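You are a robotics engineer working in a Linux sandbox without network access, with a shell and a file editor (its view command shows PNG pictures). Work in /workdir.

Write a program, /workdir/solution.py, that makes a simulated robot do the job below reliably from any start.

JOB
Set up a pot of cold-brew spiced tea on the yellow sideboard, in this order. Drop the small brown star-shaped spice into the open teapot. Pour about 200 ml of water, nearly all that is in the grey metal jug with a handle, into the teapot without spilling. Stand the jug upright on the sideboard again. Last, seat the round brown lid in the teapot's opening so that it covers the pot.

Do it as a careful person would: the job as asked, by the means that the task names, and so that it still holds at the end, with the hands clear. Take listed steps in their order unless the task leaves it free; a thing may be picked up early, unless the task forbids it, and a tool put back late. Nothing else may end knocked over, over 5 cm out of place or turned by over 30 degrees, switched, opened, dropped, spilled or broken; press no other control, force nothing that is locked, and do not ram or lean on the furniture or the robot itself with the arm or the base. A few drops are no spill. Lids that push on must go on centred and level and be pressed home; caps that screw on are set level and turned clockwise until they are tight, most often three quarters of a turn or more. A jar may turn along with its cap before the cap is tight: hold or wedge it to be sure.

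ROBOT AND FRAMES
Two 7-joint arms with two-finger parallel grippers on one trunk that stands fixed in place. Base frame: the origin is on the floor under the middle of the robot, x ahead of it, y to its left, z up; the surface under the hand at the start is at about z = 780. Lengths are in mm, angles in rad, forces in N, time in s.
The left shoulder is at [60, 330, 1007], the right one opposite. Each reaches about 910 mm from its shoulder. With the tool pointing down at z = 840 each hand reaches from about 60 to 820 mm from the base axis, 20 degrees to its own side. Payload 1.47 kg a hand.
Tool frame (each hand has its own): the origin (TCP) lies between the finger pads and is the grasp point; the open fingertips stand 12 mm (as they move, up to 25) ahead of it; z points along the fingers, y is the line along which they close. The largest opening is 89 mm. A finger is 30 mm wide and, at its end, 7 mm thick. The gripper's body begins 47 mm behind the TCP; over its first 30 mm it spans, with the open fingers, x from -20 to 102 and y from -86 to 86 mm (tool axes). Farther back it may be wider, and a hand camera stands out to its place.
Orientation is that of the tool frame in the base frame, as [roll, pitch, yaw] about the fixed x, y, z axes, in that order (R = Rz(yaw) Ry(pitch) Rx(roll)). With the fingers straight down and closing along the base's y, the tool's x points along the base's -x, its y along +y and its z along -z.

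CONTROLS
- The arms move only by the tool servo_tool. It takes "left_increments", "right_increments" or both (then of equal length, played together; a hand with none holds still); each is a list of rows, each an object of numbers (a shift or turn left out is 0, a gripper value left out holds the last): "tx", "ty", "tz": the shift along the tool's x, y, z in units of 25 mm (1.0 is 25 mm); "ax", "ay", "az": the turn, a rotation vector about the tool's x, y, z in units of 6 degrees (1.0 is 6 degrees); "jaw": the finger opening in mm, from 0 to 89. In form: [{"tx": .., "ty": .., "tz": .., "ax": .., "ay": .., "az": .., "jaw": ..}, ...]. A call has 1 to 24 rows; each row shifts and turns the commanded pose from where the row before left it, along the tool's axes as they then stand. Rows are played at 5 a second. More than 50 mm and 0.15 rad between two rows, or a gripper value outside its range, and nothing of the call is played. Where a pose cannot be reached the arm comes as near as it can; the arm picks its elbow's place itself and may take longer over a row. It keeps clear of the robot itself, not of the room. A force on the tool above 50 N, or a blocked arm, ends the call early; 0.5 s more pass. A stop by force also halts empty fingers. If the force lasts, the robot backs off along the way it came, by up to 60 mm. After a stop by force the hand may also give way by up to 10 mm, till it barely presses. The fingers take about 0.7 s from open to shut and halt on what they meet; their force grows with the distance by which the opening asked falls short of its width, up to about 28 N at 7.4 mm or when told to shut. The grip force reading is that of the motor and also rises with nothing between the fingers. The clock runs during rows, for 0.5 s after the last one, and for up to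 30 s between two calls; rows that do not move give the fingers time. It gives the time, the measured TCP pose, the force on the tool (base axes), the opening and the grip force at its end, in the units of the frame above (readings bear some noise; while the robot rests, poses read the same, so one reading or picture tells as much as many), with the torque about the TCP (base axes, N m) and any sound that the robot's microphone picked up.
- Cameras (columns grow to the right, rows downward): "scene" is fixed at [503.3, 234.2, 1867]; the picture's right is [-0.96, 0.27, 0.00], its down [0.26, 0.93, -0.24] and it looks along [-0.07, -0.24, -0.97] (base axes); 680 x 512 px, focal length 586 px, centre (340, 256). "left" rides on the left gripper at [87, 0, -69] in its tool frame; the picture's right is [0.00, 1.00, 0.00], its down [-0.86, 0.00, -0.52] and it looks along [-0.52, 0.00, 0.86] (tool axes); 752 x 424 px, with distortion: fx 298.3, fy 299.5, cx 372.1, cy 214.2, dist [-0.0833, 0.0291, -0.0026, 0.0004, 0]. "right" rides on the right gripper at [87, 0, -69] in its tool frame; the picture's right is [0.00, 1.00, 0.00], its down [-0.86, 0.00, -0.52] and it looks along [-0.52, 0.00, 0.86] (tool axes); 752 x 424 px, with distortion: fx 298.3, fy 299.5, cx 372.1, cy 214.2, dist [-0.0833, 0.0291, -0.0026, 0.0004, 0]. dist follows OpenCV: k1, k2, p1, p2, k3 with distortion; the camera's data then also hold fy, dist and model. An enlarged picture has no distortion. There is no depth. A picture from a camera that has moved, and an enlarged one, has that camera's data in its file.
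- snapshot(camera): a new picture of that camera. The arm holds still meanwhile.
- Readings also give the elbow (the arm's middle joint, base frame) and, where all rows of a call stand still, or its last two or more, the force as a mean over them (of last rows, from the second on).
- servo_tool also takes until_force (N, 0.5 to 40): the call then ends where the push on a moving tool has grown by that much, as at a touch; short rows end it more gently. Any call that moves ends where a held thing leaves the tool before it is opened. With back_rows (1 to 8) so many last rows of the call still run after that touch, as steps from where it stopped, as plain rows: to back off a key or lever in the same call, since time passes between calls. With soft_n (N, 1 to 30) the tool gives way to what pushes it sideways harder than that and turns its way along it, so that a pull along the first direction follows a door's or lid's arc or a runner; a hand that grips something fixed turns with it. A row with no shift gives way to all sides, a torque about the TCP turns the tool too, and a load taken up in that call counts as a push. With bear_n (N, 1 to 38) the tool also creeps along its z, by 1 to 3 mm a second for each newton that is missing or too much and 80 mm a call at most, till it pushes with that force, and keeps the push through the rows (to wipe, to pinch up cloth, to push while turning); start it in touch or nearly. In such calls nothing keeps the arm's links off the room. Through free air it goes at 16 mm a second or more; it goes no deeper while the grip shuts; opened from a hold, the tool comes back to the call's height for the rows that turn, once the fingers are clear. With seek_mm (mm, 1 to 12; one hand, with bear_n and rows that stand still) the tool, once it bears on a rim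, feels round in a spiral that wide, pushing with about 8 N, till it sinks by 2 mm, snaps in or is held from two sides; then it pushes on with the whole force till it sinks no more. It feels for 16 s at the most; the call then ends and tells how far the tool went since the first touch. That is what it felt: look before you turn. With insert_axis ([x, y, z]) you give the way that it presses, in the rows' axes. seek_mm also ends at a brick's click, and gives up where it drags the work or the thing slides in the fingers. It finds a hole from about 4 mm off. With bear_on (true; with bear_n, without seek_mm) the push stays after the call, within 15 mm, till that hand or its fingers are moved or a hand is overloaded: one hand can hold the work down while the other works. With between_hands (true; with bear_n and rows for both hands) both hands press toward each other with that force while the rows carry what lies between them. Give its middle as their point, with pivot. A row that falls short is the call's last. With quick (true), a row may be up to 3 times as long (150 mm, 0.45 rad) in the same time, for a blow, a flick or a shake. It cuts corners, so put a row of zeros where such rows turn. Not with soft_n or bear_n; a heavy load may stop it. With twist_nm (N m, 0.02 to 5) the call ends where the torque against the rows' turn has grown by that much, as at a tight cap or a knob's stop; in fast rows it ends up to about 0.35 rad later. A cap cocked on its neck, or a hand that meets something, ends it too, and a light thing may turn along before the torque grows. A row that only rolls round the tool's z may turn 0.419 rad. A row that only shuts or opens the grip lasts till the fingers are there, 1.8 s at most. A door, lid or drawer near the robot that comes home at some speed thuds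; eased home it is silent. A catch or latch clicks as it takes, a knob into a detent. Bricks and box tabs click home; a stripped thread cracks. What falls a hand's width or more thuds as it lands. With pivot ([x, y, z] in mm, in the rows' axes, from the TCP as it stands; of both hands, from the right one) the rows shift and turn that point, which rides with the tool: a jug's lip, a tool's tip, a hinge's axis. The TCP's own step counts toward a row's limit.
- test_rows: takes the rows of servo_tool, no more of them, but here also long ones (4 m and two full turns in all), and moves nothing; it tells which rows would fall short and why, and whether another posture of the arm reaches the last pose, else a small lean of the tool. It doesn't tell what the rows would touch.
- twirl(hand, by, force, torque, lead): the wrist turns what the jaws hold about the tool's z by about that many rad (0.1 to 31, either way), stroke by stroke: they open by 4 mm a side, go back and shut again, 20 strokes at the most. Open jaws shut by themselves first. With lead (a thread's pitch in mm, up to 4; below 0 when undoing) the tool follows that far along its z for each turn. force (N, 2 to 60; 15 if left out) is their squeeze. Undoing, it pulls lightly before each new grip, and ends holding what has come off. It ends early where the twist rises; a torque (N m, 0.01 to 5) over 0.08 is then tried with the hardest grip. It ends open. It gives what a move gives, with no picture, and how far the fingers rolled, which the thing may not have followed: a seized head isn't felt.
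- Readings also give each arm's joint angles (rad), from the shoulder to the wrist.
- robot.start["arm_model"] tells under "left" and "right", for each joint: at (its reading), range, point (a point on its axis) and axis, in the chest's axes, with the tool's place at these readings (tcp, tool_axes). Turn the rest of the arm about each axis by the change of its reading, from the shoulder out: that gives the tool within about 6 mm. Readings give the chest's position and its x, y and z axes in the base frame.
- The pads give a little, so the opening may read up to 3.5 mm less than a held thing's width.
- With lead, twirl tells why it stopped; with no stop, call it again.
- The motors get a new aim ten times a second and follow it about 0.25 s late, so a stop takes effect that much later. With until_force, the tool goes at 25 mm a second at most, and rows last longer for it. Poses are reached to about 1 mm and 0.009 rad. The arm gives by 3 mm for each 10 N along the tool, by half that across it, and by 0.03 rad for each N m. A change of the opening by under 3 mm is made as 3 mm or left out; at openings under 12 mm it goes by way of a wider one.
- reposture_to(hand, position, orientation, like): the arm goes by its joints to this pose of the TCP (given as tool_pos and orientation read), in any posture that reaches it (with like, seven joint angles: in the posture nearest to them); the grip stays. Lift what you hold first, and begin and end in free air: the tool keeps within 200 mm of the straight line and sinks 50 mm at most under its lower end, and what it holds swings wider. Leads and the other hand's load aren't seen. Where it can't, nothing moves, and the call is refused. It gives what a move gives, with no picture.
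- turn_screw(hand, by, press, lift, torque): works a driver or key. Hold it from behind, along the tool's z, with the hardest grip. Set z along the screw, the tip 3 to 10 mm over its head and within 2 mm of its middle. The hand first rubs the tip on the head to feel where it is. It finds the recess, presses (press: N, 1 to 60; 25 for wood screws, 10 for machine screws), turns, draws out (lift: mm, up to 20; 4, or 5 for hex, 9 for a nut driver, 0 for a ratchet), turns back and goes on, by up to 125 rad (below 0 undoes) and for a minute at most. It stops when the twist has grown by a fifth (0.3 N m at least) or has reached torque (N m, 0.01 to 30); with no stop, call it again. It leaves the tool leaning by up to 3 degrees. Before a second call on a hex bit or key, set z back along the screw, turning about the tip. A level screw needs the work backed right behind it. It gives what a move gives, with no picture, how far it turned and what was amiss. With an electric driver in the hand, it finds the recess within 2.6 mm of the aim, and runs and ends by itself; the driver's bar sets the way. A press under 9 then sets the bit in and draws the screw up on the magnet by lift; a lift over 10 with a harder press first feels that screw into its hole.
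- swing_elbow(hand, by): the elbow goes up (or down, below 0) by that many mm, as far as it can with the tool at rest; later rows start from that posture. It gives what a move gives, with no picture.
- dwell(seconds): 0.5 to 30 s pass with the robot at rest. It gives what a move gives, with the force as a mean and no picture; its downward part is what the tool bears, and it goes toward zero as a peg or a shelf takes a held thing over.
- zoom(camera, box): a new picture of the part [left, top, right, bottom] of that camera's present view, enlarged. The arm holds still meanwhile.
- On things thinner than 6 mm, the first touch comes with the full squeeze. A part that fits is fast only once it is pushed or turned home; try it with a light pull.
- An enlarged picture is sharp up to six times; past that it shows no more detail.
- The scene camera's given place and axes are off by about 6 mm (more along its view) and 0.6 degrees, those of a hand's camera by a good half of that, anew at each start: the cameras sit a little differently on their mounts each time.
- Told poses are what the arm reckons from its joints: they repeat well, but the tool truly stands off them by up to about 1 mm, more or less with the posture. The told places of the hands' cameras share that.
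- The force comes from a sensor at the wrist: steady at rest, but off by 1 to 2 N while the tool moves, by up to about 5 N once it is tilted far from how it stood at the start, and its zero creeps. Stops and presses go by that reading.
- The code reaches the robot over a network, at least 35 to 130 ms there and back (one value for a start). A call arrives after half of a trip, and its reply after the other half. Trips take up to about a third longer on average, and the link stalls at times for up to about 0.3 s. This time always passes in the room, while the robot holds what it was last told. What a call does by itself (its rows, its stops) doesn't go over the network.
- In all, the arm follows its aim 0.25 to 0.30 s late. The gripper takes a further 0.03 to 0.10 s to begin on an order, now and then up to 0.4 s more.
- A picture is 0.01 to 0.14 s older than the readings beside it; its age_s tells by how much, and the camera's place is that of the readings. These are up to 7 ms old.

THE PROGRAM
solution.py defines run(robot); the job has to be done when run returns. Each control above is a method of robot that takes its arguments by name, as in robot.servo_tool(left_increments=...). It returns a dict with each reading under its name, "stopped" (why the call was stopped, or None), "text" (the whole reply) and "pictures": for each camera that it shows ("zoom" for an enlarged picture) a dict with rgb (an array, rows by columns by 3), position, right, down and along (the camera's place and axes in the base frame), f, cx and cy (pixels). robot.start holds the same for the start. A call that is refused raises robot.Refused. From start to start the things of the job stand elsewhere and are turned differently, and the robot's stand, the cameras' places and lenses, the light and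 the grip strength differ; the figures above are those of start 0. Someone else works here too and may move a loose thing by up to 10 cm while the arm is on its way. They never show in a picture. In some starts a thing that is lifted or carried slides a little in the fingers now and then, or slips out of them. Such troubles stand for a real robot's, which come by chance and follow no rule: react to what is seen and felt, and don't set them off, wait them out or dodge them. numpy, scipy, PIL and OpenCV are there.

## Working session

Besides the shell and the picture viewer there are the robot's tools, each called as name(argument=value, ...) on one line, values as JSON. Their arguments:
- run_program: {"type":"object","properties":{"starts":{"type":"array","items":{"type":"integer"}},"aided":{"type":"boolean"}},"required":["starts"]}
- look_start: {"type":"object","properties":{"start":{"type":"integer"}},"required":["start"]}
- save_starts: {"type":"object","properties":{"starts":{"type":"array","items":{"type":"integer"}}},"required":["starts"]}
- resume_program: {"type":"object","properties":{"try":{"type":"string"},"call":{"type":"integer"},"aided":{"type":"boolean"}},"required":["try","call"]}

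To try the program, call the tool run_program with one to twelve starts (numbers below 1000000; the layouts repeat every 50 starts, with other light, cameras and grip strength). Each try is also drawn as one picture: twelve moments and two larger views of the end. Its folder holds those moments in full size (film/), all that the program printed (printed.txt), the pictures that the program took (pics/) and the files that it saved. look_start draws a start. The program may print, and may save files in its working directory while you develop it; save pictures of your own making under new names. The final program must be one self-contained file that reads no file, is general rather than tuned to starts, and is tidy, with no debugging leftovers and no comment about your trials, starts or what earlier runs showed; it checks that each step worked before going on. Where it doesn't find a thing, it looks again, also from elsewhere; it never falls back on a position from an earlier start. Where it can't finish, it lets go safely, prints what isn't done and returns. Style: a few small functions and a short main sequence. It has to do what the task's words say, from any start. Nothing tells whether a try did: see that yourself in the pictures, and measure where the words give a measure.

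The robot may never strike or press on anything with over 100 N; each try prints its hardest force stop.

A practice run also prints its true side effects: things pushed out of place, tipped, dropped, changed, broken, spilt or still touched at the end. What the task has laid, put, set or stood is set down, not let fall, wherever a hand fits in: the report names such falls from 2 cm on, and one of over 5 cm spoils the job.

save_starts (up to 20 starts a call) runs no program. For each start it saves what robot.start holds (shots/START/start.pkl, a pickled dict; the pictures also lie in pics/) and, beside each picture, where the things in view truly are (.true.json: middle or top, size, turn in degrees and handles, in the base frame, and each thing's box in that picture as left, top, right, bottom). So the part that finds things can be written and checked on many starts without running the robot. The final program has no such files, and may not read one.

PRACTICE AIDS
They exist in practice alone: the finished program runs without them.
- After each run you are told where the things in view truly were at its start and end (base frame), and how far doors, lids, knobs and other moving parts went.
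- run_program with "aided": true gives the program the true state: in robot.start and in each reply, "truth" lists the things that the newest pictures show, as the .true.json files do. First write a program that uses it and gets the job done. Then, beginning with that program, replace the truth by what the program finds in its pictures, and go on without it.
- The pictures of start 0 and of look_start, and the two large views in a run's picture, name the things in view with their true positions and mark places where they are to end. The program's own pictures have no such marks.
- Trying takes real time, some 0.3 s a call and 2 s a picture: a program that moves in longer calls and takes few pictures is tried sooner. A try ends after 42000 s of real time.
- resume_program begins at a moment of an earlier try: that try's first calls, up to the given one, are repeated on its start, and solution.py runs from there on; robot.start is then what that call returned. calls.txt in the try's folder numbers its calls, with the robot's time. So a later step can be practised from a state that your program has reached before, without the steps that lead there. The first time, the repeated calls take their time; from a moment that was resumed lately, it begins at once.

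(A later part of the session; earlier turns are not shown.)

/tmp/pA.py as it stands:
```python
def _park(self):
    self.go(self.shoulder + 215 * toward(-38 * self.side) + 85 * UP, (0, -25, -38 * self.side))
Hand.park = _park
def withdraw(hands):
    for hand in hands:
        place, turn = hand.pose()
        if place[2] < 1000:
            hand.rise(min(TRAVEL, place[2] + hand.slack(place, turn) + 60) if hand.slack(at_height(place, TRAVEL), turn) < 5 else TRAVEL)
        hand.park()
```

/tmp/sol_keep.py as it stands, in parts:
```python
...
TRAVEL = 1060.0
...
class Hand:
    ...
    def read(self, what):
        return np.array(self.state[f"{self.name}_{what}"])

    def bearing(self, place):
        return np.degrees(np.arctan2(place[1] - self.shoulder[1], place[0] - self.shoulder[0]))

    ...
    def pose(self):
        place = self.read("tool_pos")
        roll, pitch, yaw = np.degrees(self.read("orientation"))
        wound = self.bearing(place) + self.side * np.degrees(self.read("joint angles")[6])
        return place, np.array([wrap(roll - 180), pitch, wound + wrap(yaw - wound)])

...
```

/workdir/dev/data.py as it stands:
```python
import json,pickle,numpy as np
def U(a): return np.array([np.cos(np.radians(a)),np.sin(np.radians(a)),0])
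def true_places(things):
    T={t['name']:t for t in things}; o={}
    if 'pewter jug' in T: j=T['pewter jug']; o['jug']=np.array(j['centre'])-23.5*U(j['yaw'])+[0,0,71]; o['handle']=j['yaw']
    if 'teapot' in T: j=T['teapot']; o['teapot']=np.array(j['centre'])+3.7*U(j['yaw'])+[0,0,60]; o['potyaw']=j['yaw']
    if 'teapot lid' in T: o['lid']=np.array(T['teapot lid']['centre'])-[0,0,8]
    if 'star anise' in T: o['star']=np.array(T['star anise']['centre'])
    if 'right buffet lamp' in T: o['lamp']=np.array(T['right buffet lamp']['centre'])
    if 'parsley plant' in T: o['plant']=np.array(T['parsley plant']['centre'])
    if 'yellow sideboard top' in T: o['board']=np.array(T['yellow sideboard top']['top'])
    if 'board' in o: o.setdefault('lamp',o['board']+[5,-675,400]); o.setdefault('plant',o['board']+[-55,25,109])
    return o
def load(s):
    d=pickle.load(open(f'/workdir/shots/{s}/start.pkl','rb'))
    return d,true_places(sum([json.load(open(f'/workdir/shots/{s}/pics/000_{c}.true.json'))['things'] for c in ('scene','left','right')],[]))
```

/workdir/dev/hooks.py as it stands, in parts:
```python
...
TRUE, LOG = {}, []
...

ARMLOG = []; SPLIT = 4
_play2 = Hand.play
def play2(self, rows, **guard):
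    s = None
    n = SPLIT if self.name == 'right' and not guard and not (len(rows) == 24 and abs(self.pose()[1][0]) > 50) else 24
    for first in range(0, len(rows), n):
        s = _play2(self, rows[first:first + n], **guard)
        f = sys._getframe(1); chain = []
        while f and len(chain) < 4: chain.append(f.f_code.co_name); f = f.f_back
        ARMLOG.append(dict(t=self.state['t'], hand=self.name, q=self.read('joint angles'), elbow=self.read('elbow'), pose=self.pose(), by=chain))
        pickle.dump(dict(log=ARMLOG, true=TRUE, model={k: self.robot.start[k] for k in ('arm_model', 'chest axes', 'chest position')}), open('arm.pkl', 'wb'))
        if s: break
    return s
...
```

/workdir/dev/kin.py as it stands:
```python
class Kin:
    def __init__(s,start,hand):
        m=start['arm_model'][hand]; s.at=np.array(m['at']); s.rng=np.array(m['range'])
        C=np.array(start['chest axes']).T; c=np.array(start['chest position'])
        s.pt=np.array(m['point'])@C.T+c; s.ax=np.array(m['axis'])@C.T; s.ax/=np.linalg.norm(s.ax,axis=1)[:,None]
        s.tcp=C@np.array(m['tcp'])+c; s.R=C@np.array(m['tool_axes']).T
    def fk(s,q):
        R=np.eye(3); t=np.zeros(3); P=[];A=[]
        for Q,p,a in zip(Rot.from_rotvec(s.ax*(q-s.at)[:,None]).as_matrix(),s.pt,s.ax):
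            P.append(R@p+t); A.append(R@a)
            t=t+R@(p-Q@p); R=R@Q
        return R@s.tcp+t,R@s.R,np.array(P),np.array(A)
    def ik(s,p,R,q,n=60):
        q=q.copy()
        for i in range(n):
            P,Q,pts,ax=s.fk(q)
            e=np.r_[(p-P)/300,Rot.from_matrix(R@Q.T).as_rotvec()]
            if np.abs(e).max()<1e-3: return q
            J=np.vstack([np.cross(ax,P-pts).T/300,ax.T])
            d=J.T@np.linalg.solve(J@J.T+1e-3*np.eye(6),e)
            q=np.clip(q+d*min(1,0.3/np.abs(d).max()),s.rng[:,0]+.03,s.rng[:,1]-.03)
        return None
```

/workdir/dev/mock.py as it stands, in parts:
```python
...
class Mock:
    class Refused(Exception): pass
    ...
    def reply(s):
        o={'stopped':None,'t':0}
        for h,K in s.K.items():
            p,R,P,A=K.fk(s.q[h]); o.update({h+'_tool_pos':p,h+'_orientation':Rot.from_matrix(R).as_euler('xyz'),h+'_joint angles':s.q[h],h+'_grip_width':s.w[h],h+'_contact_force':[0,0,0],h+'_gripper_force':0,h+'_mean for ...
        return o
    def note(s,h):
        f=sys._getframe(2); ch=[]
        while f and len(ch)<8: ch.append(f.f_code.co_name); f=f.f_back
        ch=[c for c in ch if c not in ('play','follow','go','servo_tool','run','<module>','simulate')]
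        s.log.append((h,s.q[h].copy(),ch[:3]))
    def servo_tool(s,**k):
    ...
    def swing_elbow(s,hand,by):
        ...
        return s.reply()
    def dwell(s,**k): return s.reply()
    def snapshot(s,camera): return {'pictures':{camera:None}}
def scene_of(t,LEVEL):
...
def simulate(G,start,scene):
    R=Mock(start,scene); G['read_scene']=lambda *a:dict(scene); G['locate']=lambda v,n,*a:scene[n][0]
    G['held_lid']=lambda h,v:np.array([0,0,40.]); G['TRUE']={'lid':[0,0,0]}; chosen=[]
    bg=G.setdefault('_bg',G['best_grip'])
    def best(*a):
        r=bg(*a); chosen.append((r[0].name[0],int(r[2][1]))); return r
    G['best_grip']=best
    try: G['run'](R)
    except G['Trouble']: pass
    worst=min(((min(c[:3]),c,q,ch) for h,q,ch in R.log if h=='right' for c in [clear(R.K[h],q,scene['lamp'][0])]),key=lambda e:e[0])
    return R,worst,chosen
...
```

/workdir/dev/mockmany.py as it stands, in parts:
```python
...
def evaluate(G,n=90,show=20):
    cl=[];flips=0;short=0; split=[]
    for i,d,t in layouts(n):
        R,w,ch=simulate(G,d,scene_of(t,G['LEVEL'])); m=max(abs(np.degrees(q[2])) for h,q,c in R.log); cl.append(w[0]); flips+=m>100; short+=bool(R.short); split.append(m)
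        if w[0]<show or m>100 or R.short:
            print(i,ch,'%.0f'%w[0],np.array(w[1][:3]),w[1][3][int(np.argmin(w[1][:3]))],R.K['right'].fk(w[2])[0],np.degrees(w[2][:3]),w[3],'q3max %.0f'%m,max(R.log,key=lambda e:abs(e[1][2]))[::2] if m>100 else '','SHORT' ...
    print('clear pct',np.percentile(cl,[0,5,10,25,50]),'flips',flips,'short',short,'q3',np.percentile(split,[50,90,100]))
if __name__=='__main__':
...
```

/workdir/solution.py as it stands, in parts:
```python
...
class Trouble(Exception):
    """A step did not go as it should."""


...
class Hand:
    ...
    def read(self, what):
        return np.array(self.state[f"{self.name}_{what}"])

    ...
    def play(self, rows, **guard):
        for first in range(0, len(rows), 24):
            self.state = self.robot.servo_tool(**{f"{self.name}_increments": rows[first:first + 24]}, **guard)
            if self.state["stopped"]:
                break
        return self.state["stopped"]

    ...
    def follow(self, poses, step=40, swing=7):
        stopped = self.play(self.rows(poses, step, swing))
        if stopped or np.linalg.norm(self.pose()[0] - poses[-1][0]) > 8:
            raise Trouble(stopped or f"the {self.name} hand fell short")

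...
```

```bash
cd /workdir && python - <<'E'
s=open('dev/mock.py').read()
s=s.replace("    def dwell(","""    def reposture_to(s,hand,position,orientation,like):
        K=s.K[hand]; R=Rot.from_euler('xyz',orientation).as_matrix(); q=K.ik(np.array(position),R,np.array(like),200)
        if q is None: s.short.append((hand,np.array(position),'reposture')); raise s.Refused()
        q0=s.q[hand]; a=K.fk(q0)[0]; b=np.array(position)
        for u in np.linspace(0,1,int(np.abs(q-q0).max()/0.08)+2)[1:]:
            s.q[hand]=q0+u*(q-q0); s.note(hand); p=K.fk(s.q[hand])[0]; s.sink=max(getattr(s,'sink',0),min(a[2],b[2])-p[2])
        return s.reply()
    def dwell(""")
open('dev/mock.py','w').write(s)
s=open('dev/mockmany.py').read()
s=s.replace("split.append(m)","split.append(m); sink.append(getattr(R,'sink',0))").replace("split=[]","split=[]; sink=[]").replace("[50,90,100]))","[50,90,100]),'sink',np.percentile(sink,[50,90,100]))")
open('dev/mockmany.py','w').write(s)
E
cat /tmp/pA.py > /tmp/pB.py; cat >> /tmp/pB.py <<'E'
def _travel(self, place, turn):
    like = np.radians([-self.side * self.bearing(place), -20, 0, 110, 0, 80, self.side * (turn[2] - self.bearing(place))])
    try:
        self.state = self.robot.reposture_to(hand=self.name, position=place, orientation=np.radians(np.add(turn, [180, 0, 0])), like=like)
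    except self.robot.Refused:
        self.go(place, turn)
_go = Hand.go
import sys
def go(self, place, turn=None, **pace):
    f = sys._getframe(1); n = f.f_code.co_name
    if turn is not None and place[2] > 990 and (n in ('_park', 'survey') or (n == 'close_in' and place[2] == TRAVEL) or (n == 'sight_teapot' and f.f_back.f_code.co_name != 'pour_water') or n == 'seat_lid'):
        return _travel(self, place, turn)
    _go(self, place, turn, **pace)
Hand.go = go
E
cat /tmp/pA.py > /tmp/pC.py; cat >> /tmp/pC.py <<'E'
_go = Hand.go
import sys
def go(self, place, turn=None, **pace):
    f = sys._getframe(1); n = f.f_code.co_name
    p, t = self.pose()
    if n == 'close_in' and place[2] == TRAVEL:
        _go(self, p, (0, t[1], turn[2] - self.bearing(place) + self.bearing(p)))
    if n == '_park':
        _go(self, place, (0, turn[1], t[2] - self.bearing(p) + self.bearing(place)))
    _go(self, place, turn, **pace)
    if place[2] > 990 and abs(self.read('joint angles')[2]) > 0.35: self.state = self.robot.swing_elbow(hand=self.name, by=200)
Hand.go = go
E
(python dev/mockmany.py /tmp/pB.py > /tmp/oB.txt &  python dev/mockmany.py /tmp/pC.py > /tmp/oC.txt; wait); cat /tmp/oB.txt; echo; cat /tmp/oC.txt
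```

```text
5 [('r', 24), ('l', 16)] 18 [137. 125.  18.] fore [ 411. -141. 1084.] [28. -4. -7.] ['_travel', 'close_in', 'drop_spice'] q3max 25  
7 [('r', 0), ('l', 0)] 16 [ 99. 106.  16.] wrist [ 417. -171. 1071.] [ 24. -19.  -0.] ['_travel', '_park', 'withdraw'] q3max 28  
9 [('r', 24), ('l', 0)] 15 [101. 108.  15.] wrist [ 466. -170. 1073.] [ 22. -10.  -0.] ['_travel', '_park', 'withdraw'] q3max 52  
11 [('r', 0), ('l', 0)] 18 [ 97. 101.  18.] wrist [ 434. -222. 1060.] [ 16. -17.   0.] ['rise', 'pour_water'] q3max 22  
23 [('r', 0), ('l', 0)] 75 [ 75. 184. 289.] knee [625. 129. 999.] [-21.  91. 100.] ['tip', 'pour_water', 'evaluate'] q3max 104 ('right', ['tip', 'pour_water', 'evaluate']) 
24 [('l', 16), ('l', 16)] 90 [191. 175.  90.] camera [ 370. -150. 1170.] [ 28. -44.   9.] ['_travel', 'survey', 'evaluate'] q3max 22  SHORT ('left', array([309., 336., 829.]), ['lower', 'seat_lid', 'evaluate'], array([ -1., -44., -12., 179.,   8.,  35., 119.]))
28 [('r', 0), ('l', 0)] 11 [ 77. 105.  11.] wrist [ 456. -144. 1086.] [ 25. -10.   0.] ['_travel', 'close_in', 'pour_water'] q3max 23  
33 [('r', 16), ('l', 0)] 11 [72. 97. 11.] wrist [ 443. -150. 1085.] [ 25. -13.  -0.] ['_travel', 'close_in', 'pour_water'] q3max 22  
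37 [('l', 0), ('l', 0)] 19 [77. 86. 19.] wrist [ 383. -212. 1060.] [ 20. -26.   0.] ['_travel', 'close_in', 'pour_water'] q3max 28  
42 [('r', 0), ('l', 0)] 77 [154. 180.  77.] wrist [ 493. -186. 1060.] [18. -5. -0.] ['rise', 'pour_water'] q3max 21  SHORT ('right', array([ 540.,  124., 1054.]), ['sight_teapot', 'pour_water'], array([ 39.,  49.,  13.,  31., -10., 101., -36.]))
53 [('r', 0), ('l', 0)] 76 [ 76. 196. 307.] knee [632. 142. 995.] [-19.  93.  97.] ['tip', 'pour_water', 'evaluate'] q3max 101 ('right', ['tip', 'pour_water', 'evaluate']) 
69 [('r', 0), ('l', 8)] 18 [ 94. 112.  18.] wrist [ 465. -167. 1073.] [ 22. -10.   0.] ['_travel', '_park', 'withdraw'] q3max 19  
83 [('r', 0), ('l', 0)] 75 [ 75. 183. 295.] knee [631. 134. 997.] [-21.  91.  97.] ['tip', 'pour_water', 'evaluate'] q3max 101 ('right', ['tip', 'pour_water', 'evaluate']) 
85 [('l', 0), ('l', 0)] 96 [141. 134.  96.] wrist [ 233. -284. 1060.] [ 15. -61.  -0.] ['_travel', 'close_in', 'pour_water'] q3max 26  SHORT ('left', array([233., 249., 839.]), ['lower', 'seat_lid', 'evaluate'], array([ 25., -57.,   0., 179.,   0.,  58., -15.]))
88 [('r', 0), ('l', 0)] -6 [119. 104.  -6.] wrist [ 496. -138. 1105.] [24. -3. -0.] ['_travel', '_park', 'withdraw'] q3max 23  
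clear pct [-6. 16. 20. 30. 50.] flips 3 short 3 q3 [ 25.  38. 104.] sink [0. 0. 9.]

6 [('l', 0), ('r', 0)] 74 [151. 166.  74.] wrist [ 486. -177. 1070.] [-134.   22.  158.] ['sight_teapot', 'seat_lid', 'evaluate'] q3max 178 ('right', ['close_in', 'seat_lid', 'evaluate']) SHORT ('right', array([ 229., -198., 1092.]), ['_park', 'withdraw'], array([-130.,   74.,  173.,  152.,  -11.,   77.,   11.]))
7 [('r', 0), ('l', 0)] 17 [97. 88. 17.] wrist [ 435. -172. 1060.] [ 76. -21. -45.] ['close_in', 'pour_water'] q3max 53  
9 [('r', 24), ('l', 0)] 15 [97. 79. 15.] wrist [ 485. -172. 1060.] [111. -30. -72.] ['close_in', 'pour_water'] q3max 72  
11 [('r', 0), ('l', 0)] 18 [97. 90. 18.] wrist [ 435. -222. 1060.] [ 75. -28. -47.] ['close_in', 'pour_water'] q3max 47  
14 [('l', 0), ('l', 0)] 6 [108.  81.   6.] fore [ 521.  -95. 1060.] [ 144.  -22. -104.] ['close_in', 'pour_water'] q3max 172 ('right', ['_park', 'withdraw']) SHORT ('right', array([ 406.,   86., 1055.]), ['sight_teapot', 'pour_water'], array([ 173.,  -27., -107.,   87.,  -26.,   85.,  -11.]))
15 [('r', 8), ('r', 0)] 8 [103.  64.   8.] fore [ 229. -197. 1092.] [111. -68. -45.] ['close_in', 'pour_water'] q3max 49  
21 [('r', 0), ('l', 0)] 6 [104.  69.   6.] wrist [ 229. -198. 1092.] [ 12. -39.   3.] ['_park', 'withdraw'] q3max 47  
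22 [('l', 0), ('l', 0)] 20 [104.  94.  20.] fore [ 459. -192. 1060.] [ 92. -26. -59.] ['close_in', 'pour_water'] q3max 59  
24 [('l', 16), ('l', 16)] 36 [134.  93.  36.] fore [ 230. -198. 1092.] [120. -83. -41.] ['close_in', 'pour_water'] q3max 60  SHORT ('left', array([309., 336., 829.]), ['lower', 'seat_lid', 'evaluate'], array([ -2., -44., -11., 179.,   9.,  36., 118.]))
27 [('l', 0), ('l', 0)] 16 [103.  62.  16.] fore [ 229. -198. 1092.] [136. -84. -42.] ['close_in', 'pour_water'] q3max 66  SHORT ('right', array([ 378.,   77., 1064.]), ['close_in', 'pour_water'], array([ 173.,  -65.,  -66.,   87.,  -60.,  114., -109.]))
28 [('r', 0), ('l', 0)] 19 [ 78. 102.  19.] fore [ 493. -143. 1060.] [ 42.  -2. -18.] ['rise', 'pour_water'] q3max 38  
31 [('l', 0), ('l', 0)] 14 [103.  73.  14.] fore [ 494. -157. 1060.] [121. -37. -75.] ['close_in', 'pour_water'] q3max 78  
37 [('l', 0), ('l', 0)] 19 [77. 86. 19.] wrist [ 383. -212. 1060.] [ 63. -33. -33.] ['close_in', 'pour_water', 'evaluate'] q3max 44  
38 [('r', 0), ('r', 0), ('r', 0), ('l', 0)] 14 [52. 14. 36.] fore [ 510.  -92. 1060.] [148. -64. -68.] ['close_in', 'drop_spice'] q3max 147 ('right', ['close_in', 'drop_spice', 'evaluate']) SHORT ('right', array([ 590.,   88., 1002.]), ['drop_spice', 'evaluate'], array([ 173.,  -40., -115.,   83.,  -44.,   61.,   23.]))
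42 [('r', 0), ('l', 0)] 76 [154. 178.  76.] wrist [ 493. -186. 1060.] [ 45.  -5. -25.] ['rise', 'pour_water'] q3max 53  SHORT ('right', array([ 540.,  124., 1054.]), ['sight_teapot', 'pour_water'], array([ 43.,  48.,  -2.,  31.,   1., 100., -39.]))
44 [('l', 0), ('l', 8)] 9 [99. 67.  9.] fore [ 478. -115. 1060.] [125. -33. -77.] ['close_in', 'pour_water'] q3max 168 ('left', ['_park', 'withdraw', 'evaluate']) 
47 [('l', 8), ('l', 0)] 20 [38. 20. 81.] fore [ 293.  -66. 1060.] [147. -72. -49.] ['close_in', 'pour_water', 'evaluate'] q3max 60  
49 [('l', 0), ('l', 0)] 46 [154. 117.  46.] fore [ 358. -206. 1060.] [102. -59. -46.] ['close_in', 'pour_water'] q3max 173 ('left', ['close_in', 'seat_lid']) 
51 [('r', 0), ('l', 0)] 6 [104.  69.   6.] wrist [ 229. -198. 1092.] [ 12. -39.   3.] ['_park', 'withdraw'] q3max 69  
57 [('l', 8), ('l', 8), ('l', 8), ('l', 8)] 31 [122.  81.  31.] fore [ 246. -164. 1088.] [129. -86. -41.] ['close_in', 'pour_water'] q3max 95  SHORT ('left', array([ 459.,  -57., 1060.]), ['close_in', 'drop_spice'], array([168., -38., -94.,  84., -43.,  95., -63.]))
59 [('l', 0), ('l', 0)] 18 [109.  69.  18.] fore [ 291. -182. 1076.] [111. -74. -42.] ['close_in', 'pour_water'] q3max 56  
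63 [('r', 0), ('l', 0)] 16 [122. 103.  16.] wrist [ 417. -140. 1072.] [ 39. -20. -13.] ['_park', 'withdraw'] q3max 61  
72 [('r', 0), ('l', 0)] 49 [161. 139.  49.] fore [ 527. -183. 1060.] [120. -22. -88.] ['close_in', 'pour_water'] q3max 173 ('right', ['close_in', 'pour_water']) SHORT ('right', array([ 469.,   58., 1055.]), ['sight_teapot', 'pour_water'], array([ 173.,  -32., -110.,   80.,  -30.,   88.,  -33.]))
73 [('r', 8), ('l', 0)] 12 [100.  83.  12.] fore [ 630. -217. 1060.] [ 153.  -31. -124.] ['put_back', 'pour_water', 'evaluate'] q3max 173 ('right', ['close_in', 'pour_water']) SHORT ('right', array([ 442.,   71., 1054.]), ['sight_teapot', 'pour_water'], array([ 173.,  -31., -108.,   83.,  -30.,   87.,  -18.]))
74 [('l', 0), ('l', 16)] 6 [101.  72.   6.] fore [ 504.  -95. 1060.] [136. -28. -90.] ['close_in', 'pour_water'] q3max 173 ('right', ['_park', 'withdraw']) SHORT ('right', array([ 416.,   78., 1056.]), ['sight_teapot', 'pour_water'], array([ 173.,  -25., -110.,   87.,  -24.,   85.,  -14.]))
76 [('l', 0), ('l', 8)] 18 [111.  82.  18.] fore [ 541. -152. 1060.] [133. -38. -87.] ['close_in', 'pour_water'] q3max 173 ('right', ['_park', 'withdraw']) SHORT ('right', array([ 517.,   22., 1056.]), ['sight_teapot', 'pour_water'], array([ 173.,  -32., -117.,   76.,  -28.,   88.,  -23.]))
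79 [('l', 24), ('l', 24), ('l', 24), ('l', 0)] 19 [94. 80. 19.] wrist [ 379. -260. 1060.] [ 99. -65. -47.] ['close_in', 'pour_water'] q3max 106 ('left', ['close_in', 'drop_spice']) SHORT ('left', array([ 433.,  -42., 1065.]), ['close_in', 'drop_spice'], array([ 172.,  -28., -101.,   86.,  -38.,   97.,  -50.]))
80 [('r', 0), ('l', 0)] 7 [101.  79.   7.] fore [ 553. -202. 1060.] [126. -28. -93.] ['close_in', 'pour_water', 'evaluate'] q3max 168 ('right', ['_park', 'withdraw']) 
81 [('r', 8), ('l', 0)] 6 [104.  69.   6.] wrist [ 229. -198. 1092.] [ 12. -39.   3.] ['_park', 'withdraw'] q3max 36  
85 [('l', 0), ('l', 0)] 48 [163. 137.  48.] wrist [ 229. -198. 1092.] [ 31. -45. -11.] ['_park', 'withdraw'] q3max 36  SHORT ('left', array([233., 249., 830.]), ['lower', 'seat_lid', 'evaluate'], array([ 42., -57., -24., 179., -24.,  58.,   1.]))
87 [('l', 16), ('l', 0)] 37 [149. 112.  37.] wrist [ 229. -198. 1092.] [ 23. -38.  -4.] ['_park', 'withdraw'] q3max 125 ('left', ['lower', 'drop_spice', 'evaluate']) SHORT ('left', array([ 459.,  -44., 1061.]), ['sight_teapot', 'drop_spice'], array([ 173.,  -28., -105.,   87.,  -42.,   89.,  -77.]))
88 [('r', 0), ('l', 0)] 5 [98. 82.  5.] wrist [ 446. -159. 1071.] [ 38. -17. -15.] ['_park', 'withdraw'] q3max 55  
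89 [('l', 16), ('l', 0)] 11 [82. 44. 11.] fore [ 368. -176. 1066.] [113. -64. -50.] ['close_in', 'pour_water'] q3max 55  
clear pct [ 5.  6. 10. 20. 31.] flips 12 short 14 q3 [ 56. 149. 178.] sink [0. 0. 0.]
```

```bash
cd /workdir && cp -r dev dev_old1 && python - <<'E'
import sys; sys.path.insert(0,'/workdir/dev')
from armview import *
import data
d,t=data.load(0); K=Kin(d,'left')
for q4 in (0,10,20,30,150,160,170,175,179,181):
    p,R,P,A=K.fk(np.radians([0,-40,0,q4,0,50,0])); print(q4,np.linalg.norm(P[4]-P[1]))
E
cat > dev/motion.py <<'E'
"""Sets up cold-brew tea: spice into the teapot, water after it, jug back on the sideboard, lid on the pot."""
from functools import partial

import cv2
import numpy as np
from scipy.spatial.transform import Rotation

UP = np.array([0.0, 0.0, 1.0])
# Height at which each thing is seen: the spice's top, the lid's edge, the rims, the leaves, the lamp's foot.
LEVEL = dict(star=786, lid=790, teapot=899, jug=921, plant=950, lamp=790)
# Each thing as upright cylinders: (distance along its handle, radius, top).
BULK = dict(star=[], lid=[(0, 43, 820)], plant=[(0, 72, 1000)], lamp=[(0, 68, 830), (0, 50, 1600)],
            jug=[(0, 50, 921), (62, 12, 902), (85, 12, 895)],
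            teapot=[(0, 70, 885), (0, 45, 899)] + [(out, 18, 899) for out in (-115, -88, 88, 115)])
# The hand as balls in the tool frame: (x, y, z, radius).
HAND = np.array([[0, 22, 12, 14], [0, -22, 12, 14], [0, 38, -25, 16], [0, -38, -25, 16], [0, 52, -68, 20],
                 [0, -52, -68, 20], [0, 15, -90, 38], [0, -15, -90, 38], [-40, 0, -110, 20], [50, 0, -95, 22],
                 [85, 0, -85, 24], [0, 0, -150, 40], [0, 0, -200, 40], [0, 0, -260, 55]], float)
LOOKOUTS = [(370, 150), (370, -150), (470, 40), (290, -60), (290, 270), (430, -100)]
JUG_CARRY = 1048


class Trouble(Exception):
    """A step did not go as it should."""


def require(condition, complaint):
    if not condition:
        raise Trouble(complaint)


def toward(degrees):
    return np.array([np.cos(np.radians(degrees)), np.sin(np.radians(degrees)), 0.0])


def wrap(degrees):
    return (degrees + 180) % 360 - 180


def at_height(place, z):
    return np.array([place[0], place[1], z])


def axes(turn):
    """The tool's axes for a turn: (roll, pitch, yaw) in degrees, counted from fingers down and camera ahead."""
    return Rotation.from_euler("xyz", np.add(turn, [180, 0, 0]), degrees=True).as_matrix()


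class Hand:
    """One arm. The left one travels above the plant; the right one travels lower, under the lamp's shade."""

    def __init__(self, robot, name):
        self.robot, self.name, self.state = robot, name, robot.start
        self.side, self.high, rest = (1, 1060, 0) if name == "left" else (-1, 1000, 35)
        self.shoulder = np.add(robot.start["chest position"], robot.start["arm_model"][name]["point"][0])
        self.home = self.shoulder + 200 * toward(rest) + 100 * UP, (0, -30, rest)

    def read(self, what):
        return np.array(self.state[f"{self.name}_{what}"])

    def bearing(self, place):
        return np.degrees(np.arctan2(place[1] - self.shoulder[1], place[0] - self.shoulder[0]))

    def slack(self, place, turn):
        """How far this pose is from stretching or folding the arm fully."""
        ahead = axes(turn)[:, 2]
        wrist = place - 247 * ahead - self.shoulder
        span = np.hypot(wrist @ ahead, np.linalg.norm(np.cross(wrist, ahead)) - 76)
        return min(649 - span, span - 140)

    def pose(self):
        place = self.read("tool_pos")
        roll, pitch, yaw = np.degrees(self.read("orientation"))
        wound = self.bearing(place) + self.side * np.degrees(self.read("joint angles")[6])
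        return place, np.array([wrap(roll - 180), pitch, wound + wrap(yaw - wound)])

    def rows(self, poses, step, swing=7):
        place, turn = self.pose()
        rows = []
        for goal, goal_turn in poses:
            count = int(max(np.linalg.norm(goal - place) / step, np.linalg.norm(goal_turn - turn) / swing)) + 1
            shift, twist = (goal - place) / count, (goal_turn - turn) / count
            for _ in range(count):
                spin = Rotation.from_matrix(axes(turn).T @ axes(turn + twist)).as_rotvec(degrees=True)
                row = np.r_[shift @ axes(turn) / 25, spin / 6].tolist()
                rows.append(dict(zip(("tx", "ty", "tz", "ax", "ay", "az"), row)))
                place, turn = place + shift, turn + twist
        return rows

    def play(self, rows, **guard):
        for first in range(0, len(rows), 24):
            self.state = self.robot.servo_tool(**{f"{self.name}_increments": rows[first:first + 24]}, **guard)
            if self.state["stopped"]:
                break
        return self.state["stopped"]

    def arrived(self, place):
        require(not self.state["stopped"], self.state["stopped"])
        require(np.linalg.norm(self.pose()[0] - place) < 8, f"the {self.name} hand fell short")

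    def follow(self, poses, step=25, swing=5):
        self.play(self.rows(poses, step, swing))
        self.arrived(poses[-1][0])

    def go(self, place, turn, **pace):
        self.follow([(place, turn)], **pace)

    def travel(self, place, turn):
        """Goes by the joints, so that the elbow ends up straight above the line from shoulder to hand."""
        bearing = self.bearing(place)
        like = np.radians([-self.side * bearing, -20, 0, 110, 0, 80, self.side * (turn[2] - bearing)])
        try:
            self.state = self.robot.reposture_to(hand=self.name, position=place.tolist(), like=like.tolist(),
                                                 orientation=np.radians(wrap(np.add(turn, [180, 0, 0]))).tolist())
        except self.robot.Refused:
            self.go(place, turn)
        self.arrived(place)

    def rise(self, z, **pace):
        place, turn = self.pose()
        self.go(at_height(place, z), turn, **pace)

    def lower(self, z, step, force=5):
        """Goes straight down, and tells whether the hand touched something on the way."""
        place, turn = self.pose()
        return bool(self.play(self.rows([(at_height(place, z), turn)], step), until_force=force))

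    def park(self):
        place, turn = self.pose()
        if place[2] < self.high - 10:
            self.play(self.rows([(at_height(place, self.high), turn)], 30))
        if np.linalg.norm(place - self.home[0]) > 10:
            self.travel(*self.home)

    def jaw(self, opening):
        self.play([{"jaw": float(opening)}])
        return self.width()

    def width(self):
        return float(self.read("grip_width"))

    def weigh(self, seconds):
        self.state = self.robot.dwell(seconds=seconds)
        return -self.read("mean force")[2]

    def look(self):
        return self.robot.snapshot(camera=self.name)["pictures"][self.name]
E
cat > dev/steps.py <<'E'


def survey(hands, needed=()):
    """Looks down on the sideboard from two places, and from more while a needed thing is missing."""
    views = []
    for x, y in LOOKOUTS:
        hand = hands[y < 0]
        hand.jaw(0)
        hand.travel(np.array([x, y, 1170]), (0, -35, 0))
        views.append(hand.look())
        hand.park()
        if len(views) > 1:
            scene = read_scene(views)
            missing = [name for name in needed if name not in scene]
            if not missing:
                return scene
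    raise Trouble(f"not found: {', '.join(missing)}")


def room(hand, poses, scene, skip):
    """The least room, in mm, that the hand has from the things around it and from the end of its reach."""
    posts = np.array([[*(place + out * toward(angle))[:2], radius, top] for name, (place, angle) in scene.items()
                      if name not in skip for out, radius, top in BULK[name]] + [[0, 0, 0, 0]])
    least = 35
    for place, turn in poses:
        balls = place + HAND[:, :3] @ axes(turn).T
        aside = np.linalg.norm(balls[:, None, :2] - posts[:, :2], axis=2) - posts[:, 2]
        above = balls[:, None, 2] - posts[:, 3]
        least = min(least, (np.maximum(aside, above) - HAND[:, 3:]).min(), hand.slack(place, turn) + 10)
    return least


def best_grip(hands, scene, name, grip, pitches, delivery):
    """The hand, place and turn that take a thing from above and deliver it with the most room to spare."""
    options = []
    for hand, other in (hands, hands[::-1]):
        for pitch in pitches:
            for swing in range(-150, 151, 15):
                turn = (0, pitch, hand.bearing(scene[name][0]) + swing)
                place = grip(scene[name][0], turn)
                poses = [(place, turn), (at_height(place, hand.high), turn), delivery(hand, scene["teapot"][0], pitch)]
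                apart = np.linalg.norm((place - other.home[0])[:2]) - 220
                score = min(room(hand, poses, scene, [name]), apart) - 0.8 * pitch - 0.01 * abs(swing) + 4 * hand.side
                options.append((score, hand, place, turn))
    return max(options, key=lambda option: option[0])[1:]


def close_in(hand, scene, name, place, turn, opening):
    """Comes down to just over a thing, correcting the aim by the hand's camera."""
    hand.jaw(opening)
    hand.travel(at_height(place, hand.high), turn)
    for height in (min(150, hand.high - place[2]), 70):
        hand.go(place + height * UP, turn)
        spot = locate(hand.look(), name, scene[name][0], 20)
        require(spot is not None, f"the {name} is no longer where it was")
        place, scene[name] = place + spot - scene[name][0], (spot, scene[name][1])
    hand.go(place + height * UP, turn)
    return place


def put_back(hand, place, turn, opening, carry):
    """Sets what the hand holds down where it was taken, feeling for the sideboard, and lets go."""
    if np.linalg.norm((hand.pose()[0] - place)[:2]) > 10:
        hand.rise(carry)
        hand.go(at_height(place, carry), turn)
    hand.rise(min(hand.pose()[0][2], place[2] + 55))
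    print('put back', hand.lower(place[2] - 16, step=4), hand.pose()[0] - place, hand.read('contact_force'))
    hand.jaw(opening)


def sight_teapot(hand, scene, offset, turn, move):
    """Finds the teapot's opening anew, with the hand standing so that its load is not in the way."""
    for shift in ([0, 0, 0], [-70, 0, 0], [0, 80, 0], [0, -80, 0]):
        spot = scene["teapot"][0] + shift
        for _ in range(3):
            move(spot - axes(turn) @ offset, turn)
            view = hand.look()
            aim, spot = spot, locate(view, "teapot", spot, 130)
            if spot is None:
                break
            if np.linalg.norm(spot - aim) < 15:
                return spot, view
    raise Trouble("the teapot's opening was not found")


def spice_grip(star, turn):
    return star - axes(turn) @ [0.35 * turn[1], 0, 20]


def over_teapot(hand, opening, pitch=0):
    turn = (0, -20, hand.bearing(opening))
    return opening + 50 * UP - 22 * axes(turn)[:, 2], turn


def drop_spice(hands):
    scene = survey(hands, ("star", "teapot"))
    hand, place, turn = best_grip(hands, scene, "star", spice_grip, (0, 8, 16, 24), over_teapot)
    print('star', hand.name, np.array(turn))
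    place = close_in(hand, scene, "star", place, turn, 50)
    require(not hand.lower(place[2] + 12, step=20), "the hand met something over the spice")
    hand.lower(place[2] - 12, step=3)
    hand.rise(hand.pose()[0][2] + 2)
    # The spice is brittle: shut in small steps, and only until it holds the fingers apart.
    asked = next((opening for opening in range(38, 22, -3) if hand.jaw(opening) > opening + 1.2), None)
    require(asked, "the fingers missed the spice")
    try:
        hand.rise(hand.high)
        require(hand.width() > asked + 0.5, "the spice slipped out")
        opening, _ = sight_teapot(hand, scene, [0, 0, 190], over_teapot(hand, scene["teapot"][0])[1], hand.travel)
        above, lean = over_teapot(hand, opening)
        hand.go(above, lean)
        require(not hand.lower(above[2] - 52, step=15), "the fingers met the teapot")
        require(hand.width() > asked + 0.5, "the spice slipped out")
    except Trouble:
        if hand.width() > asked + 0.5:
            put_back(hand, place, turn, 45, hand.high)
        raise
    hand.jaw(42)
    hand.park()
    require("star" not in survey(hands), "the spice is still on the sideboard")


def pouring(opening, heading, side, tilt, slid=0):
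    """The pose that holds the jug at this tilt with its lip over the opening and its foot above the teapot."""
    turn = np.array([-side * tilt, 0, heading + 90 * side])
    out = np.interp(tilt, [0, 40, 60], [-210, -45, 3])
    up = np.interp(tilt, [0, 40, 60, 68, 88, 92, 104], [181, 150, 92, 61, 15, 15, 25])
    return opening + out * toward(heading) + up * UP - axes(turn) @ [0, -79 * side, slid - 23], turn


def best_heading(hand, scene):
    """The way the jug is to pour, and the side of it that the hand's camera is then on."""
    def score(option):
        poses = [pouring(opening, *option, tilt) for tilt in range(40, 105, 8)]
        return room(hand, poses, scene, ["jug", "teapot"]) - 0.2 * abs(option[0] + 8)

    opening = scene["teapot"][0]
    return max([(hand.bearing(opening) - side * off, side) for side in (1, -1) for off in range(25, 61, 5)], key=score)


def best_pinch(hand, scene, side):
    """Where to pinch the jug's wall: on one of its facets, well away from the handle."""
    (rim, handle), options = scene["jug"], []
    for off in (-112.5, -90, -67.5, 67.5, 90, 112.5):
        place = rim + 37.5 * toward(handle + off) - 23 * UP
        swing = wrap(handle + off + 90 * side - hand.bearing(place))
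        turn = (0, 0, hand.bearing(place) + swing)
        score = room(hand, [(place, turn), (at_height(place, JUG_CARRY), turn)], scene, ["jug"])
        options.append((score - 0.05 * abs(swing - 50 * side) - 0.2 * abs(off) - 100 * (abs(swing) > 155), place, turn))
    return max(options, key=lambda option: option[0])[1:]


def jug_slide(hand, side, limit):
    """How far the jug has slid out of the fingers; too far, or a loose grip, is trouble."""
    rim = locate_held(hand, hand.look(), "jug", np.array([0, -37.5 * side, -23]), np.eye(3))
    require(9 < hand.width() < 14 and rim is not None and rim[2] + 23 < limit, "the jug is not firmly in the fingers")
    return rim[2] + 23


def tip_jug(hand, opening, heading, side, poured):
    """Pours in one even sweep, as a halting stream sprays, and notes the weight that left the jug."""
    def tip(end, count, slid):
        tilts = np.linspace(abs(hand.pose()[1][0]), end, count + 1)[1:]
        hand.follow([pouring(opening, heading, side, tilt, slid) for tilt in tilts], step=40, swing=7)

    slid = jug_slide(hand, side, 12)
    try:
        tip(60, 24, slid)
        for end in (92, 102):
            slid = jug_slide(hand, side, 20)
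            tip(60, 1, slid)
            before = hand.weigh(2)
            tip(end, 24, slid)
            hand.weigh(1.5)
            tip(60, 8, slid)
            poured.append(before - hand.weigh(2))
            print('POURED', poured, 'slid', slid)
            if sum(poured) > 1.7:
                break
    finally:
        tip(0, 20, slid)


def pour_water(hands, poured):
    scene = survey(hands, ("jug", "teapot"))
    if sum(poured) > 1.4:
        return
    hand = hands[1]
    heading, side = best_heading(hand, scene)
    place, turn = best_pinch(hand, scene, side)
    print('heading', round(heading), side, 'pinch', np.array(turn), 'handle', scene['jug'][1])
    place = close_in(hand, scene, "jug", place, turn, 36)
    require(not hand.lower(place[2], step=20, force=6), "the fingers met the jug")
    hand.jaw(0)
    try:
        hand.rise(place[2] + 20, step=7)
        jug_slide(hand, side, 12)
        hand.rise(JUG_CARRY, step=15)
        opening, _ = sight_teapot(hand, scene, [-30, 130 * side, 155], (0, 0, heading + 90 * side),
                                  partial(hand.go, step=20))
        tip_jug(hand, opening, heading, side, poured)
    finally:
        put_back(hand, place, turn, 36, JUG_CARRY)
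    hand.rise(hand.high)
    require(locate(hand.look(), "jug", scene["jug"][0], 30) is not None, "the jug is not standing in its place")
    require(sum(poured) > 1.4, "too little water left the jug")


def lid_grip(lid, turn):
    return lid + 24 * UP - 16 * axes(turn)[:, 2]


def seating(hand, opening, pitch):
    """The pose that holds the lid level, 40 mm over its seat; a leaning hand leans back toward its shoulder."""
    turn = (0, pitch, hand.bearing(opening) - (150 * hand.side if pitch else 0))
    return lid_grip(opening + 40 * UP, turn), turn


def sink_lid(hand, above, turn):
    """Lowers the lid till it touches, there and then round about, until it goes all the way into the opening."""
    for shift in [0] + [4.5 * toward(angle) for angle in range(0, 360, 60)]:
        hand.go(above + shift - 18 * UP, turn)
        touched = hand.lower(above[2] - 48, step=3)
        print('seat', hand.pose()[0][2] - above[2] + 40, hand.read('contact_force'))
        require(touched and hand.width() > 15, "the lid did not meet the teapot")
        if abs(hand.pose()[0][2] - above[2] + 40) < 3.5:
            return
        hand.rise(above[2] - 18)
    raise Trouble("the lid did not sink into the opening")


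def seat_lid(hands):
    scene = survey(hands, ("lid", "teapot"))
    hand, place, turn = best_grip(hands, scene, "lid", lid_grip, (0, 8, 16), seating)
    print('lid', hand.name, np.array(turn))
    place = close_in(hand, scene, "lid", place, turn, 45)
    require(not hand.lower(place[2], step=20), "the fingers met the lid")
    hand.jaw(0)
    overlook = (0, -20, hand.bearing(scene["teapot"][0]))
    try:
        hand.rise(place[2] + 25, step=8)
        require(15 < hand.width() < 24, "the lid is not in the fingers")
        hand.rise(hand.high)
        opening, view = sight_teapot(hand, scene, [48, 0, 200], overlook, hand.travel)
        offset = locate_held(hand, view, "lid", (scene["lid"][0] - place) @ axes(turn), axes(turn).T)
        require(hand.width() > 15 and offset is not None, "the lid is not square in the fingers")
        above, level = seating(hand, opening, turn[1])
        above = at_height(opening - axes(level) @ offset, above[2])
        hand.travel(above + 30 * UP, level)
        sink_lid(hand, above, level)
    except Trouble:
        if hand.width() > 10:
            put_back(hand, place, turn, 45, hand.high)
        raise
    hand.jaw(45)
    hand.rise(above[2] + 30)
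    hand.travel(opening - axes(overlook) @ [20, 0, 160], overlook)
    require(locate(hand.look(), "teapot", opening, 20) is None, "the teapot is still open")


def attempt(hands, step):
    """Tries a step a few times, with the hands drawn back before and after; tells whether it was done."""
    for _ in range(4):
        try:
            try:
                for hand in hands:
                    hand.park()
                step(hands)
                return True
            finally:
                for hand in hands:
                    hand.park()
        except (Trouble, hands[0].robot.Refused) as trouble:
            print(f"Trouble: {trouble}")
    return False


def run(robot):
    hands = [Hand(robot, "left"), Hand(robot, "right")]
    steps = {"dropping the spice into the teapot": drop_spice,
             "pouring the water and standing the jug up again": partial(pour_water, poured=[]),
             "seating the lid": seat_lid}
    for done, step in enumerate(steps.values()):
        if not attempt(hands, step):
            print("Not done:", "; ".join(list(steps)[done:]))
            return
E
cat > dev/aided.py <<'E'
def read_scene(views):
    return {k: (at_height(v[0], LEVEL[k]), v[1]) for k, v in TRUE.items() if abs(v[0][2] - LEVEL[k]) < 5 and (k != 'star' or np.linalg.norm((v[0] - TRUE['teapot'][0])[:2]) > 60) and (k != 'star' or not DROPPED)}
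DROPPED = []
def locate(view, name, near, reach):
    p = TRUE[name][0]
    if name == 'teapot' and np.linalg.norm(TRUE['lid'][0] - p) < 10: return None
    return at_height(p, LEVEL[name]) if np.linalg.norm(p[:2] - near[:2]) < reach else None
def locate_held(hand, view, name, centre, plane):
    p, t = hand.pose()
    if name == 'jug': return centre + [0, 0, ((TRUE['jug'][3] - p) @ axes(t))[2] - 48]
    return (TRUE['lid'][0] + [0, 0, 10] - p) @ axes(t) + [0, 0, 10]
_jaw = Hand.jaw
def jaw(self, opening):
    if opening == 42: DROPPED.append(1)
    return _jaw(self, opening)
Hand.jaw = jaw
E
python - <<'E'
s=open('/workdir/dev/mock.py').read()
s=s.replace("G['held_lid']=lambda h,v:np.array([0,0,40.])","G['locate_held']=lambda h,v,n,c,p:c; G['sink_lid']=lambda h,a,t:h.lower(a[2]-40,3)")
s=s.replace("def dwell(s,**k): return s.reply()","def dwell(s,**k):\n        s.f=getattr(s,'f',0)+1.1; o=s.reply(); o['right_mean force']=[0,0,s.f]; return o")
s=s.replace("K.ik(np.array(position),R,np.array(like),200)","K.ik(np.array(position),R,np.array(like),300)")
open('/workdir/dev/mock.py','w').write(s)
E
python dev/mockmany.py - 150
```

```text
0 636.0397076610781
10 644.7865360874918
20 648.6604619848101
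30 647.63138826343
150 292.97406393374496
160 242.46897063932354
170 190.79348620349788
175 164.83756053184328
179 144.2092914949918
181 134.00085059266
23 [('r', 0), ('l', 0)] 75 [ 75. 184. 289.] knee [625. 129. 999.] [-21.  91. 100.] ['tip', 'tip_jug', 'pour_water'] q3max 104 ('right', ['tip', 'tip_jug', 'pour_water']) 
42 [('r', 0), ('l', 0)] 83 [154. 180.  83.] wrist [ 493. -186. 1048.] [18. -5. -0.] ['rise', 'pour_water', 'attempt'] q3max 31  SHORT ('right', array([ 540.,  124., 1054.]), ['sight_teapot', 'pour_water', 'attempt'], array([ 39.,  49.,  13.,  31., -10., 101., -36.]))
53 [('r', 0), ('l', 0)] 76 [ 76. 196. 307.] knee [632. 142. 995.] [-19.  93.  97.] ['tip', 'tip_jug', 'pour_water'] q3max 101 ('right', ['tip', 'tip_jug', 'pour_water']) 
83 [('r', 0), ('l', 0)] 75 [ 75. 183. 295.] knee [631. 134. 997.] [-21.  91.  97.] ['tip', 'tip_jug', 'pour_water'] q3max 101 ('right', ['tip', 'tip_jug', 'pour_water']) 
88 [('r', 0), ('l', 0)] 5 [103. 112.   5.] wrist [ 450. -148. 1100.] [ 25. -16.  -0.] ['travel', 'park', 'attempt'] q3max 23  
93 [('r', 0), ('l', 16)] 20 [ 91. 111.  20.] wrist [ 422. -163. 1078.] [ 25. -22.  -0.] ['travel', 'close_in', 'pour_water'] q3max 22  
118 [('r', 0), ('l', 0)] 16 [109. 124.  16.] wrist [ 458. -129. 1101.] [ 27. -13.  -0.] ['travel', 'park', 'attempt'] q3max 23  
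134 [('l', 0), ('l', 16)] 20 [117. 125.  20.] wrist [ 437. -138. 1097.] [ 27. -18.  -0.] ['travel', 'park', 'attempt'] q3max 38  
clear pct [ 5. 29. 33. 39. 61.] flips 3 short 1 q3 [ 25.  38. 104.] sink [0. 1. 8.]
```

```bash
cd /workdir && python - <<'E'
s=open('dev/motion.py').read()
s=s.replace("self.home = self.shoulder + 200 * toward(rest) + 100 * UP, (0, -30, rest)","self.home = at_height(self.shoulder + 200 * toward(rest), self.high + 40), (0, -30, rest)")
open('dev/motion.py','w').write(s)
s=open('dev/steps.py').read()
s=s.replace('''        poses = [pouring(opening, *option, tilt) for tilt in range(40, 105, 8)]
''','''        poses = [pouring(opening, *option, tilt) for tilt in range(0, 105, 8)]
''')
s=s.replace("out = np.interp(tilt, [0, 40, 60], [-210, -45, 3])","out = np.interp(tilt, [0, 40, 60], [-210, -45, 3])")
s=s.replace("opening, _ = sight_teapot(hand, scene, [-30, 130 * side, 155], (0, 0, heading + 90 * side),","opening, _ = sight_teapot(hand, scene, [-10, 135 * side, 150], (0, 0, heading + 90 * side),")
open('dev/steps.py','w').write(s)
s=open('dev/hooks.py').read()
s=s.replace("SPLIT = 4","SPLIT = 24")
s+='''
_travel = Hand.travel
def travel(self, place, turn):
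    t0 = self.state['t']; _travel(self, place, turn)
    q = np.degrees(self.read('joint angles'))
    ARMLOG.append(dict(t=self.state['t'], hand=self.name, q=self.read('joint angles'), elbow=self.read('elbow'), pose=self.pose(), by=['', 'travel', sys._getframe(1).f_code.co_name]))
    if abs(q[2]) > 30 or abs(self.pose()[1][2] - turn[2]) > 5 or 'row' in self.state['text'][:80]: print('   [travel]', self.name, place, np.array(turn), q, self.state['text'][:100])
Hand.travel = travel
'''
open('dev/hooks.py','w').write(s)
E
python dev/mockmany.py - 150; cat dev/motion.py dev/steps.py dev/hooks.py dev/aided.py > solution.py
```

```text
23 [('r', 0), ('l', 0)] 75 [ 75. 179. 287.] knee [625. 129. 999.] [-21.  90.  99.] ['tip', 'tip_jug', 'pour_water'] q3max 103 ('right', ['tip', 'tip_jug', 'pour_water']) 
88 [('r', 0), ('l', 0)] 9 [100. 110.   9.] wrist [ 448. -152. 1087.] [ 25. -17.  -0.] ['travel', 'park', 'attempt'] q3max 23  
118 [('r', 0), ('l', 0)] 18 [106. 122.  18.] wrist [ 456. -132. 1090.] [ 27. -13.  -0.] ['travel', 'park', 'attempt'] q3max 23  
clear pct [ 9. 29. 33. 40. 61.] flips 1 short 0 q3 [ 25.  38. 103.] sink [0. 1. 8.]
```

run_program(starts=[65,73], aided=true)

```text
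start 65: the program ran to its end; ended at 192 s after 111 calls; force stops 0; side effects: none; picture: runs/030_start65/film.png
truly, at the start (base frame, mm): star anise middle [311.0, -16.0, 784.0], turned 168.0 degrees; teapot middle [587.0, -72.0, 839.0], turned -128.0 degrees; pewter jug middle [298.0, -133.0, 850.0], turned 173.0 degrees; yellow sideboard top top [455.0, 305.0, 780.0], turned -90.0 degrees; teapot lid middle [374.0, 149.0, 800.0], turned -22.0 degrees; right buffet lamp middle [460.0, -370.0, 1180.0], turned 180.0 degrees; parsley plant middle [400.0, 330.0, 889.0], turned -90.0 degrees
truly, at the end (base frame, mm): teapot middle [587.0, -72.0, 839.0], turned -128.0 degrees; pewter jug middle [300.0, -133.0, 850.0], turned 176.0 degrees; yellow sideboard top top [455.0, 305.0, 780.0], turned -90.0 degrees; teapot lid middle [585.0, -76.0, 909.0], turned -29.0 degrees; parsley plant middle [400.0, 330.0, 889.0], turned -90.0 degrees; right buffet lamp middle [460.0, -370.0, 1180.0], turned 180.0 degrees; fruit bowl middle [380.0, 550.0, 816.0], turned -90.0 degrees
star right [ 0.   8.  51.4]
   [held] star [ 3.2 -0.5 20.9] tilt 28 turn [  0.1 -20. ] w 29.1 t 44.3
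   [truth] star [ 535.  -97. 1059.] -> [601. -50. 794.] yaw 139.0 162.0 tilt 0 t 57.6
heading -9 1 pinch [  0.    0.  195.5] handle 173.0
   [held] jug [ 19.5 -29.9  47.1] tilt 0 turn [-0.4  0.2] w 11.2 t 91.1
   [held] jug [ 19.6 -29.8  47.8] tilt 0 turn [0.3 0. ] w 11.2 t 99.1
   [held] jug [ 19.4 -29.7  48. ] tilt 59 turn [-59.6   0. ] w 11.2 t 105.0
POURED [np.float64(2.1100000000000003)] slid 0.014178012710310384
put back True [-0.   0.  -0.1] [-0.2 -0.2 -2.3]
   [truth] jug [ 667.3  -91.2 1069. ] -> [ 323.4 -134.6  921. ] yaw 71.0 176.0 tilt 0 t 142.5
   [truth] star [601. -50. 794.] -> [626. -74. 813.] yaw 162.0 7.0 tilt 2 t 142.5
   [truth] star [625. -77. 813.] -> [623. -89. 814.] yaw 25.0 37.0 tilt 1 t 156.6
lid left [  0.   0. -30.]
   [held] lid [-3.2 -0.3 39.6] tilt 20 turn [ -0.1 -19.8] w 19.6 t 176.7
seat 0.2999999999999545 [-0.1 -0.1  0.1]
   [truth] lid [ 504.  -12. 1032.] -> [585. -76. 899.] yaw -29.0 -29.0 tilt 0 t 188.1

start 73: the program ran to its end; ended at 170 s after 110 calls; force stops 0; side effects: none; picture: runs/030_start73/film.png
truly, at the start (base frame, mm): star anise middle [340.0, -38.0, 784.0], turned -105.0 degrees; teapot middle [613.0, 98.0, 839.0], turned 171.0 degrees; pewter jug middle [436.0, -208.0, 850.0], turned -179.0 degrees; yellow sideboard top top [555.0, 255.0, 780.0], turned -90.0 degrees; teapot lid middle [357.0, 174.0, 800.0], turned 98.0 degrees; parsley plant middle [500.0, 280.0, 889.0], turned -90.0 degrees; right buffet lamp middle [560.0, -420.0, 1180.0], turned 180.0 degrees
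truly, at the end (base frame, mm): teapot middle [613.0, 98.0, 839.0], turned 171.0 degrees; pewter jug middle [440.0, -208.0, 850.0], turned -175.0 degrees; yellow sideboard top top [555.0, 255.0, 780.0], turned -90.0 degrees; teapot lid middle [609.0, 100.0, 909.0], turned 148.0 degrees; parsley plant middle [500.0, 280.0, 889.0], turned -90.0 degrees; fruit bowl middle [480.0, 500.0, 816.0], turned -90.0 degrees; right buffet lamp middle [560.0, -420.0, 1180.0], turned 180.0 degrees; yellow sideboard ring drawer middle [461.0, -282.0, 664.0], slid to 0.0 (shut 0.0, open 323.0)
truly, parts that move: yellow sideboard ring drawer slides from 0 (shut) to 323 (open) mm: 0 at the start, 0 to 0 on the way, 0 at the end
star right [ 0.   0.  46.2]
   [held] star [ 0.9 -0.8 19.7] tilt 20 turn [  0.1 -20. ] w 30.4 t 37.4
   [truth] star [ 563.   64. 1059.] -> [591. 122. 794.] yaw -112.0 172.0 tilt 0 t 51.3
heading 63 -1 pinch [ 0.   0.  23.5] handle -179.0
   [held] jug [-19.3  29.3  47.2] tilt 0 turn [0.3 0.1] w 11.2 t 79.2
   [held] jug [-19.3  30.2  47.4] tilt 1 turn [-0.3 -0.3] w 11.2 t 84.5
   [held] jug [-19.4  30.2  47.3] tilt 59 turn [59.9  0.3] w 11.2 t 90.0
POURED [np.float64(1.9100000000000001)] slid -0.6584968123374253
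put back True [ 1.2  0.9 -0.4] [-0.2  0.2 -3.3]
   [truth] jug [ 650.8  171.9 1070. ] -> [ 463.4 -206.   921. ] yaw 143.0 -175.0 tilt 0 t 125.8
   [truth] star [591. 122. 794.] -> [585. 133. 813.] yaw 172.0 129.0 tilt 1 t 125.8
lid left [  0.    0.  -72.7]
   [held] lid [-2.7  0.4 39. ] tilt 20 turn [ -0.1 -20. ] w 19.6 t 157.6
seat -0.7000000000000455 [0.1 0.1 0. ]
   [truth] lid [ 515.  138. 1033.] -> [609. 100. 899.] yaw 148.0 148.0 tilt 0 t 167.1
```

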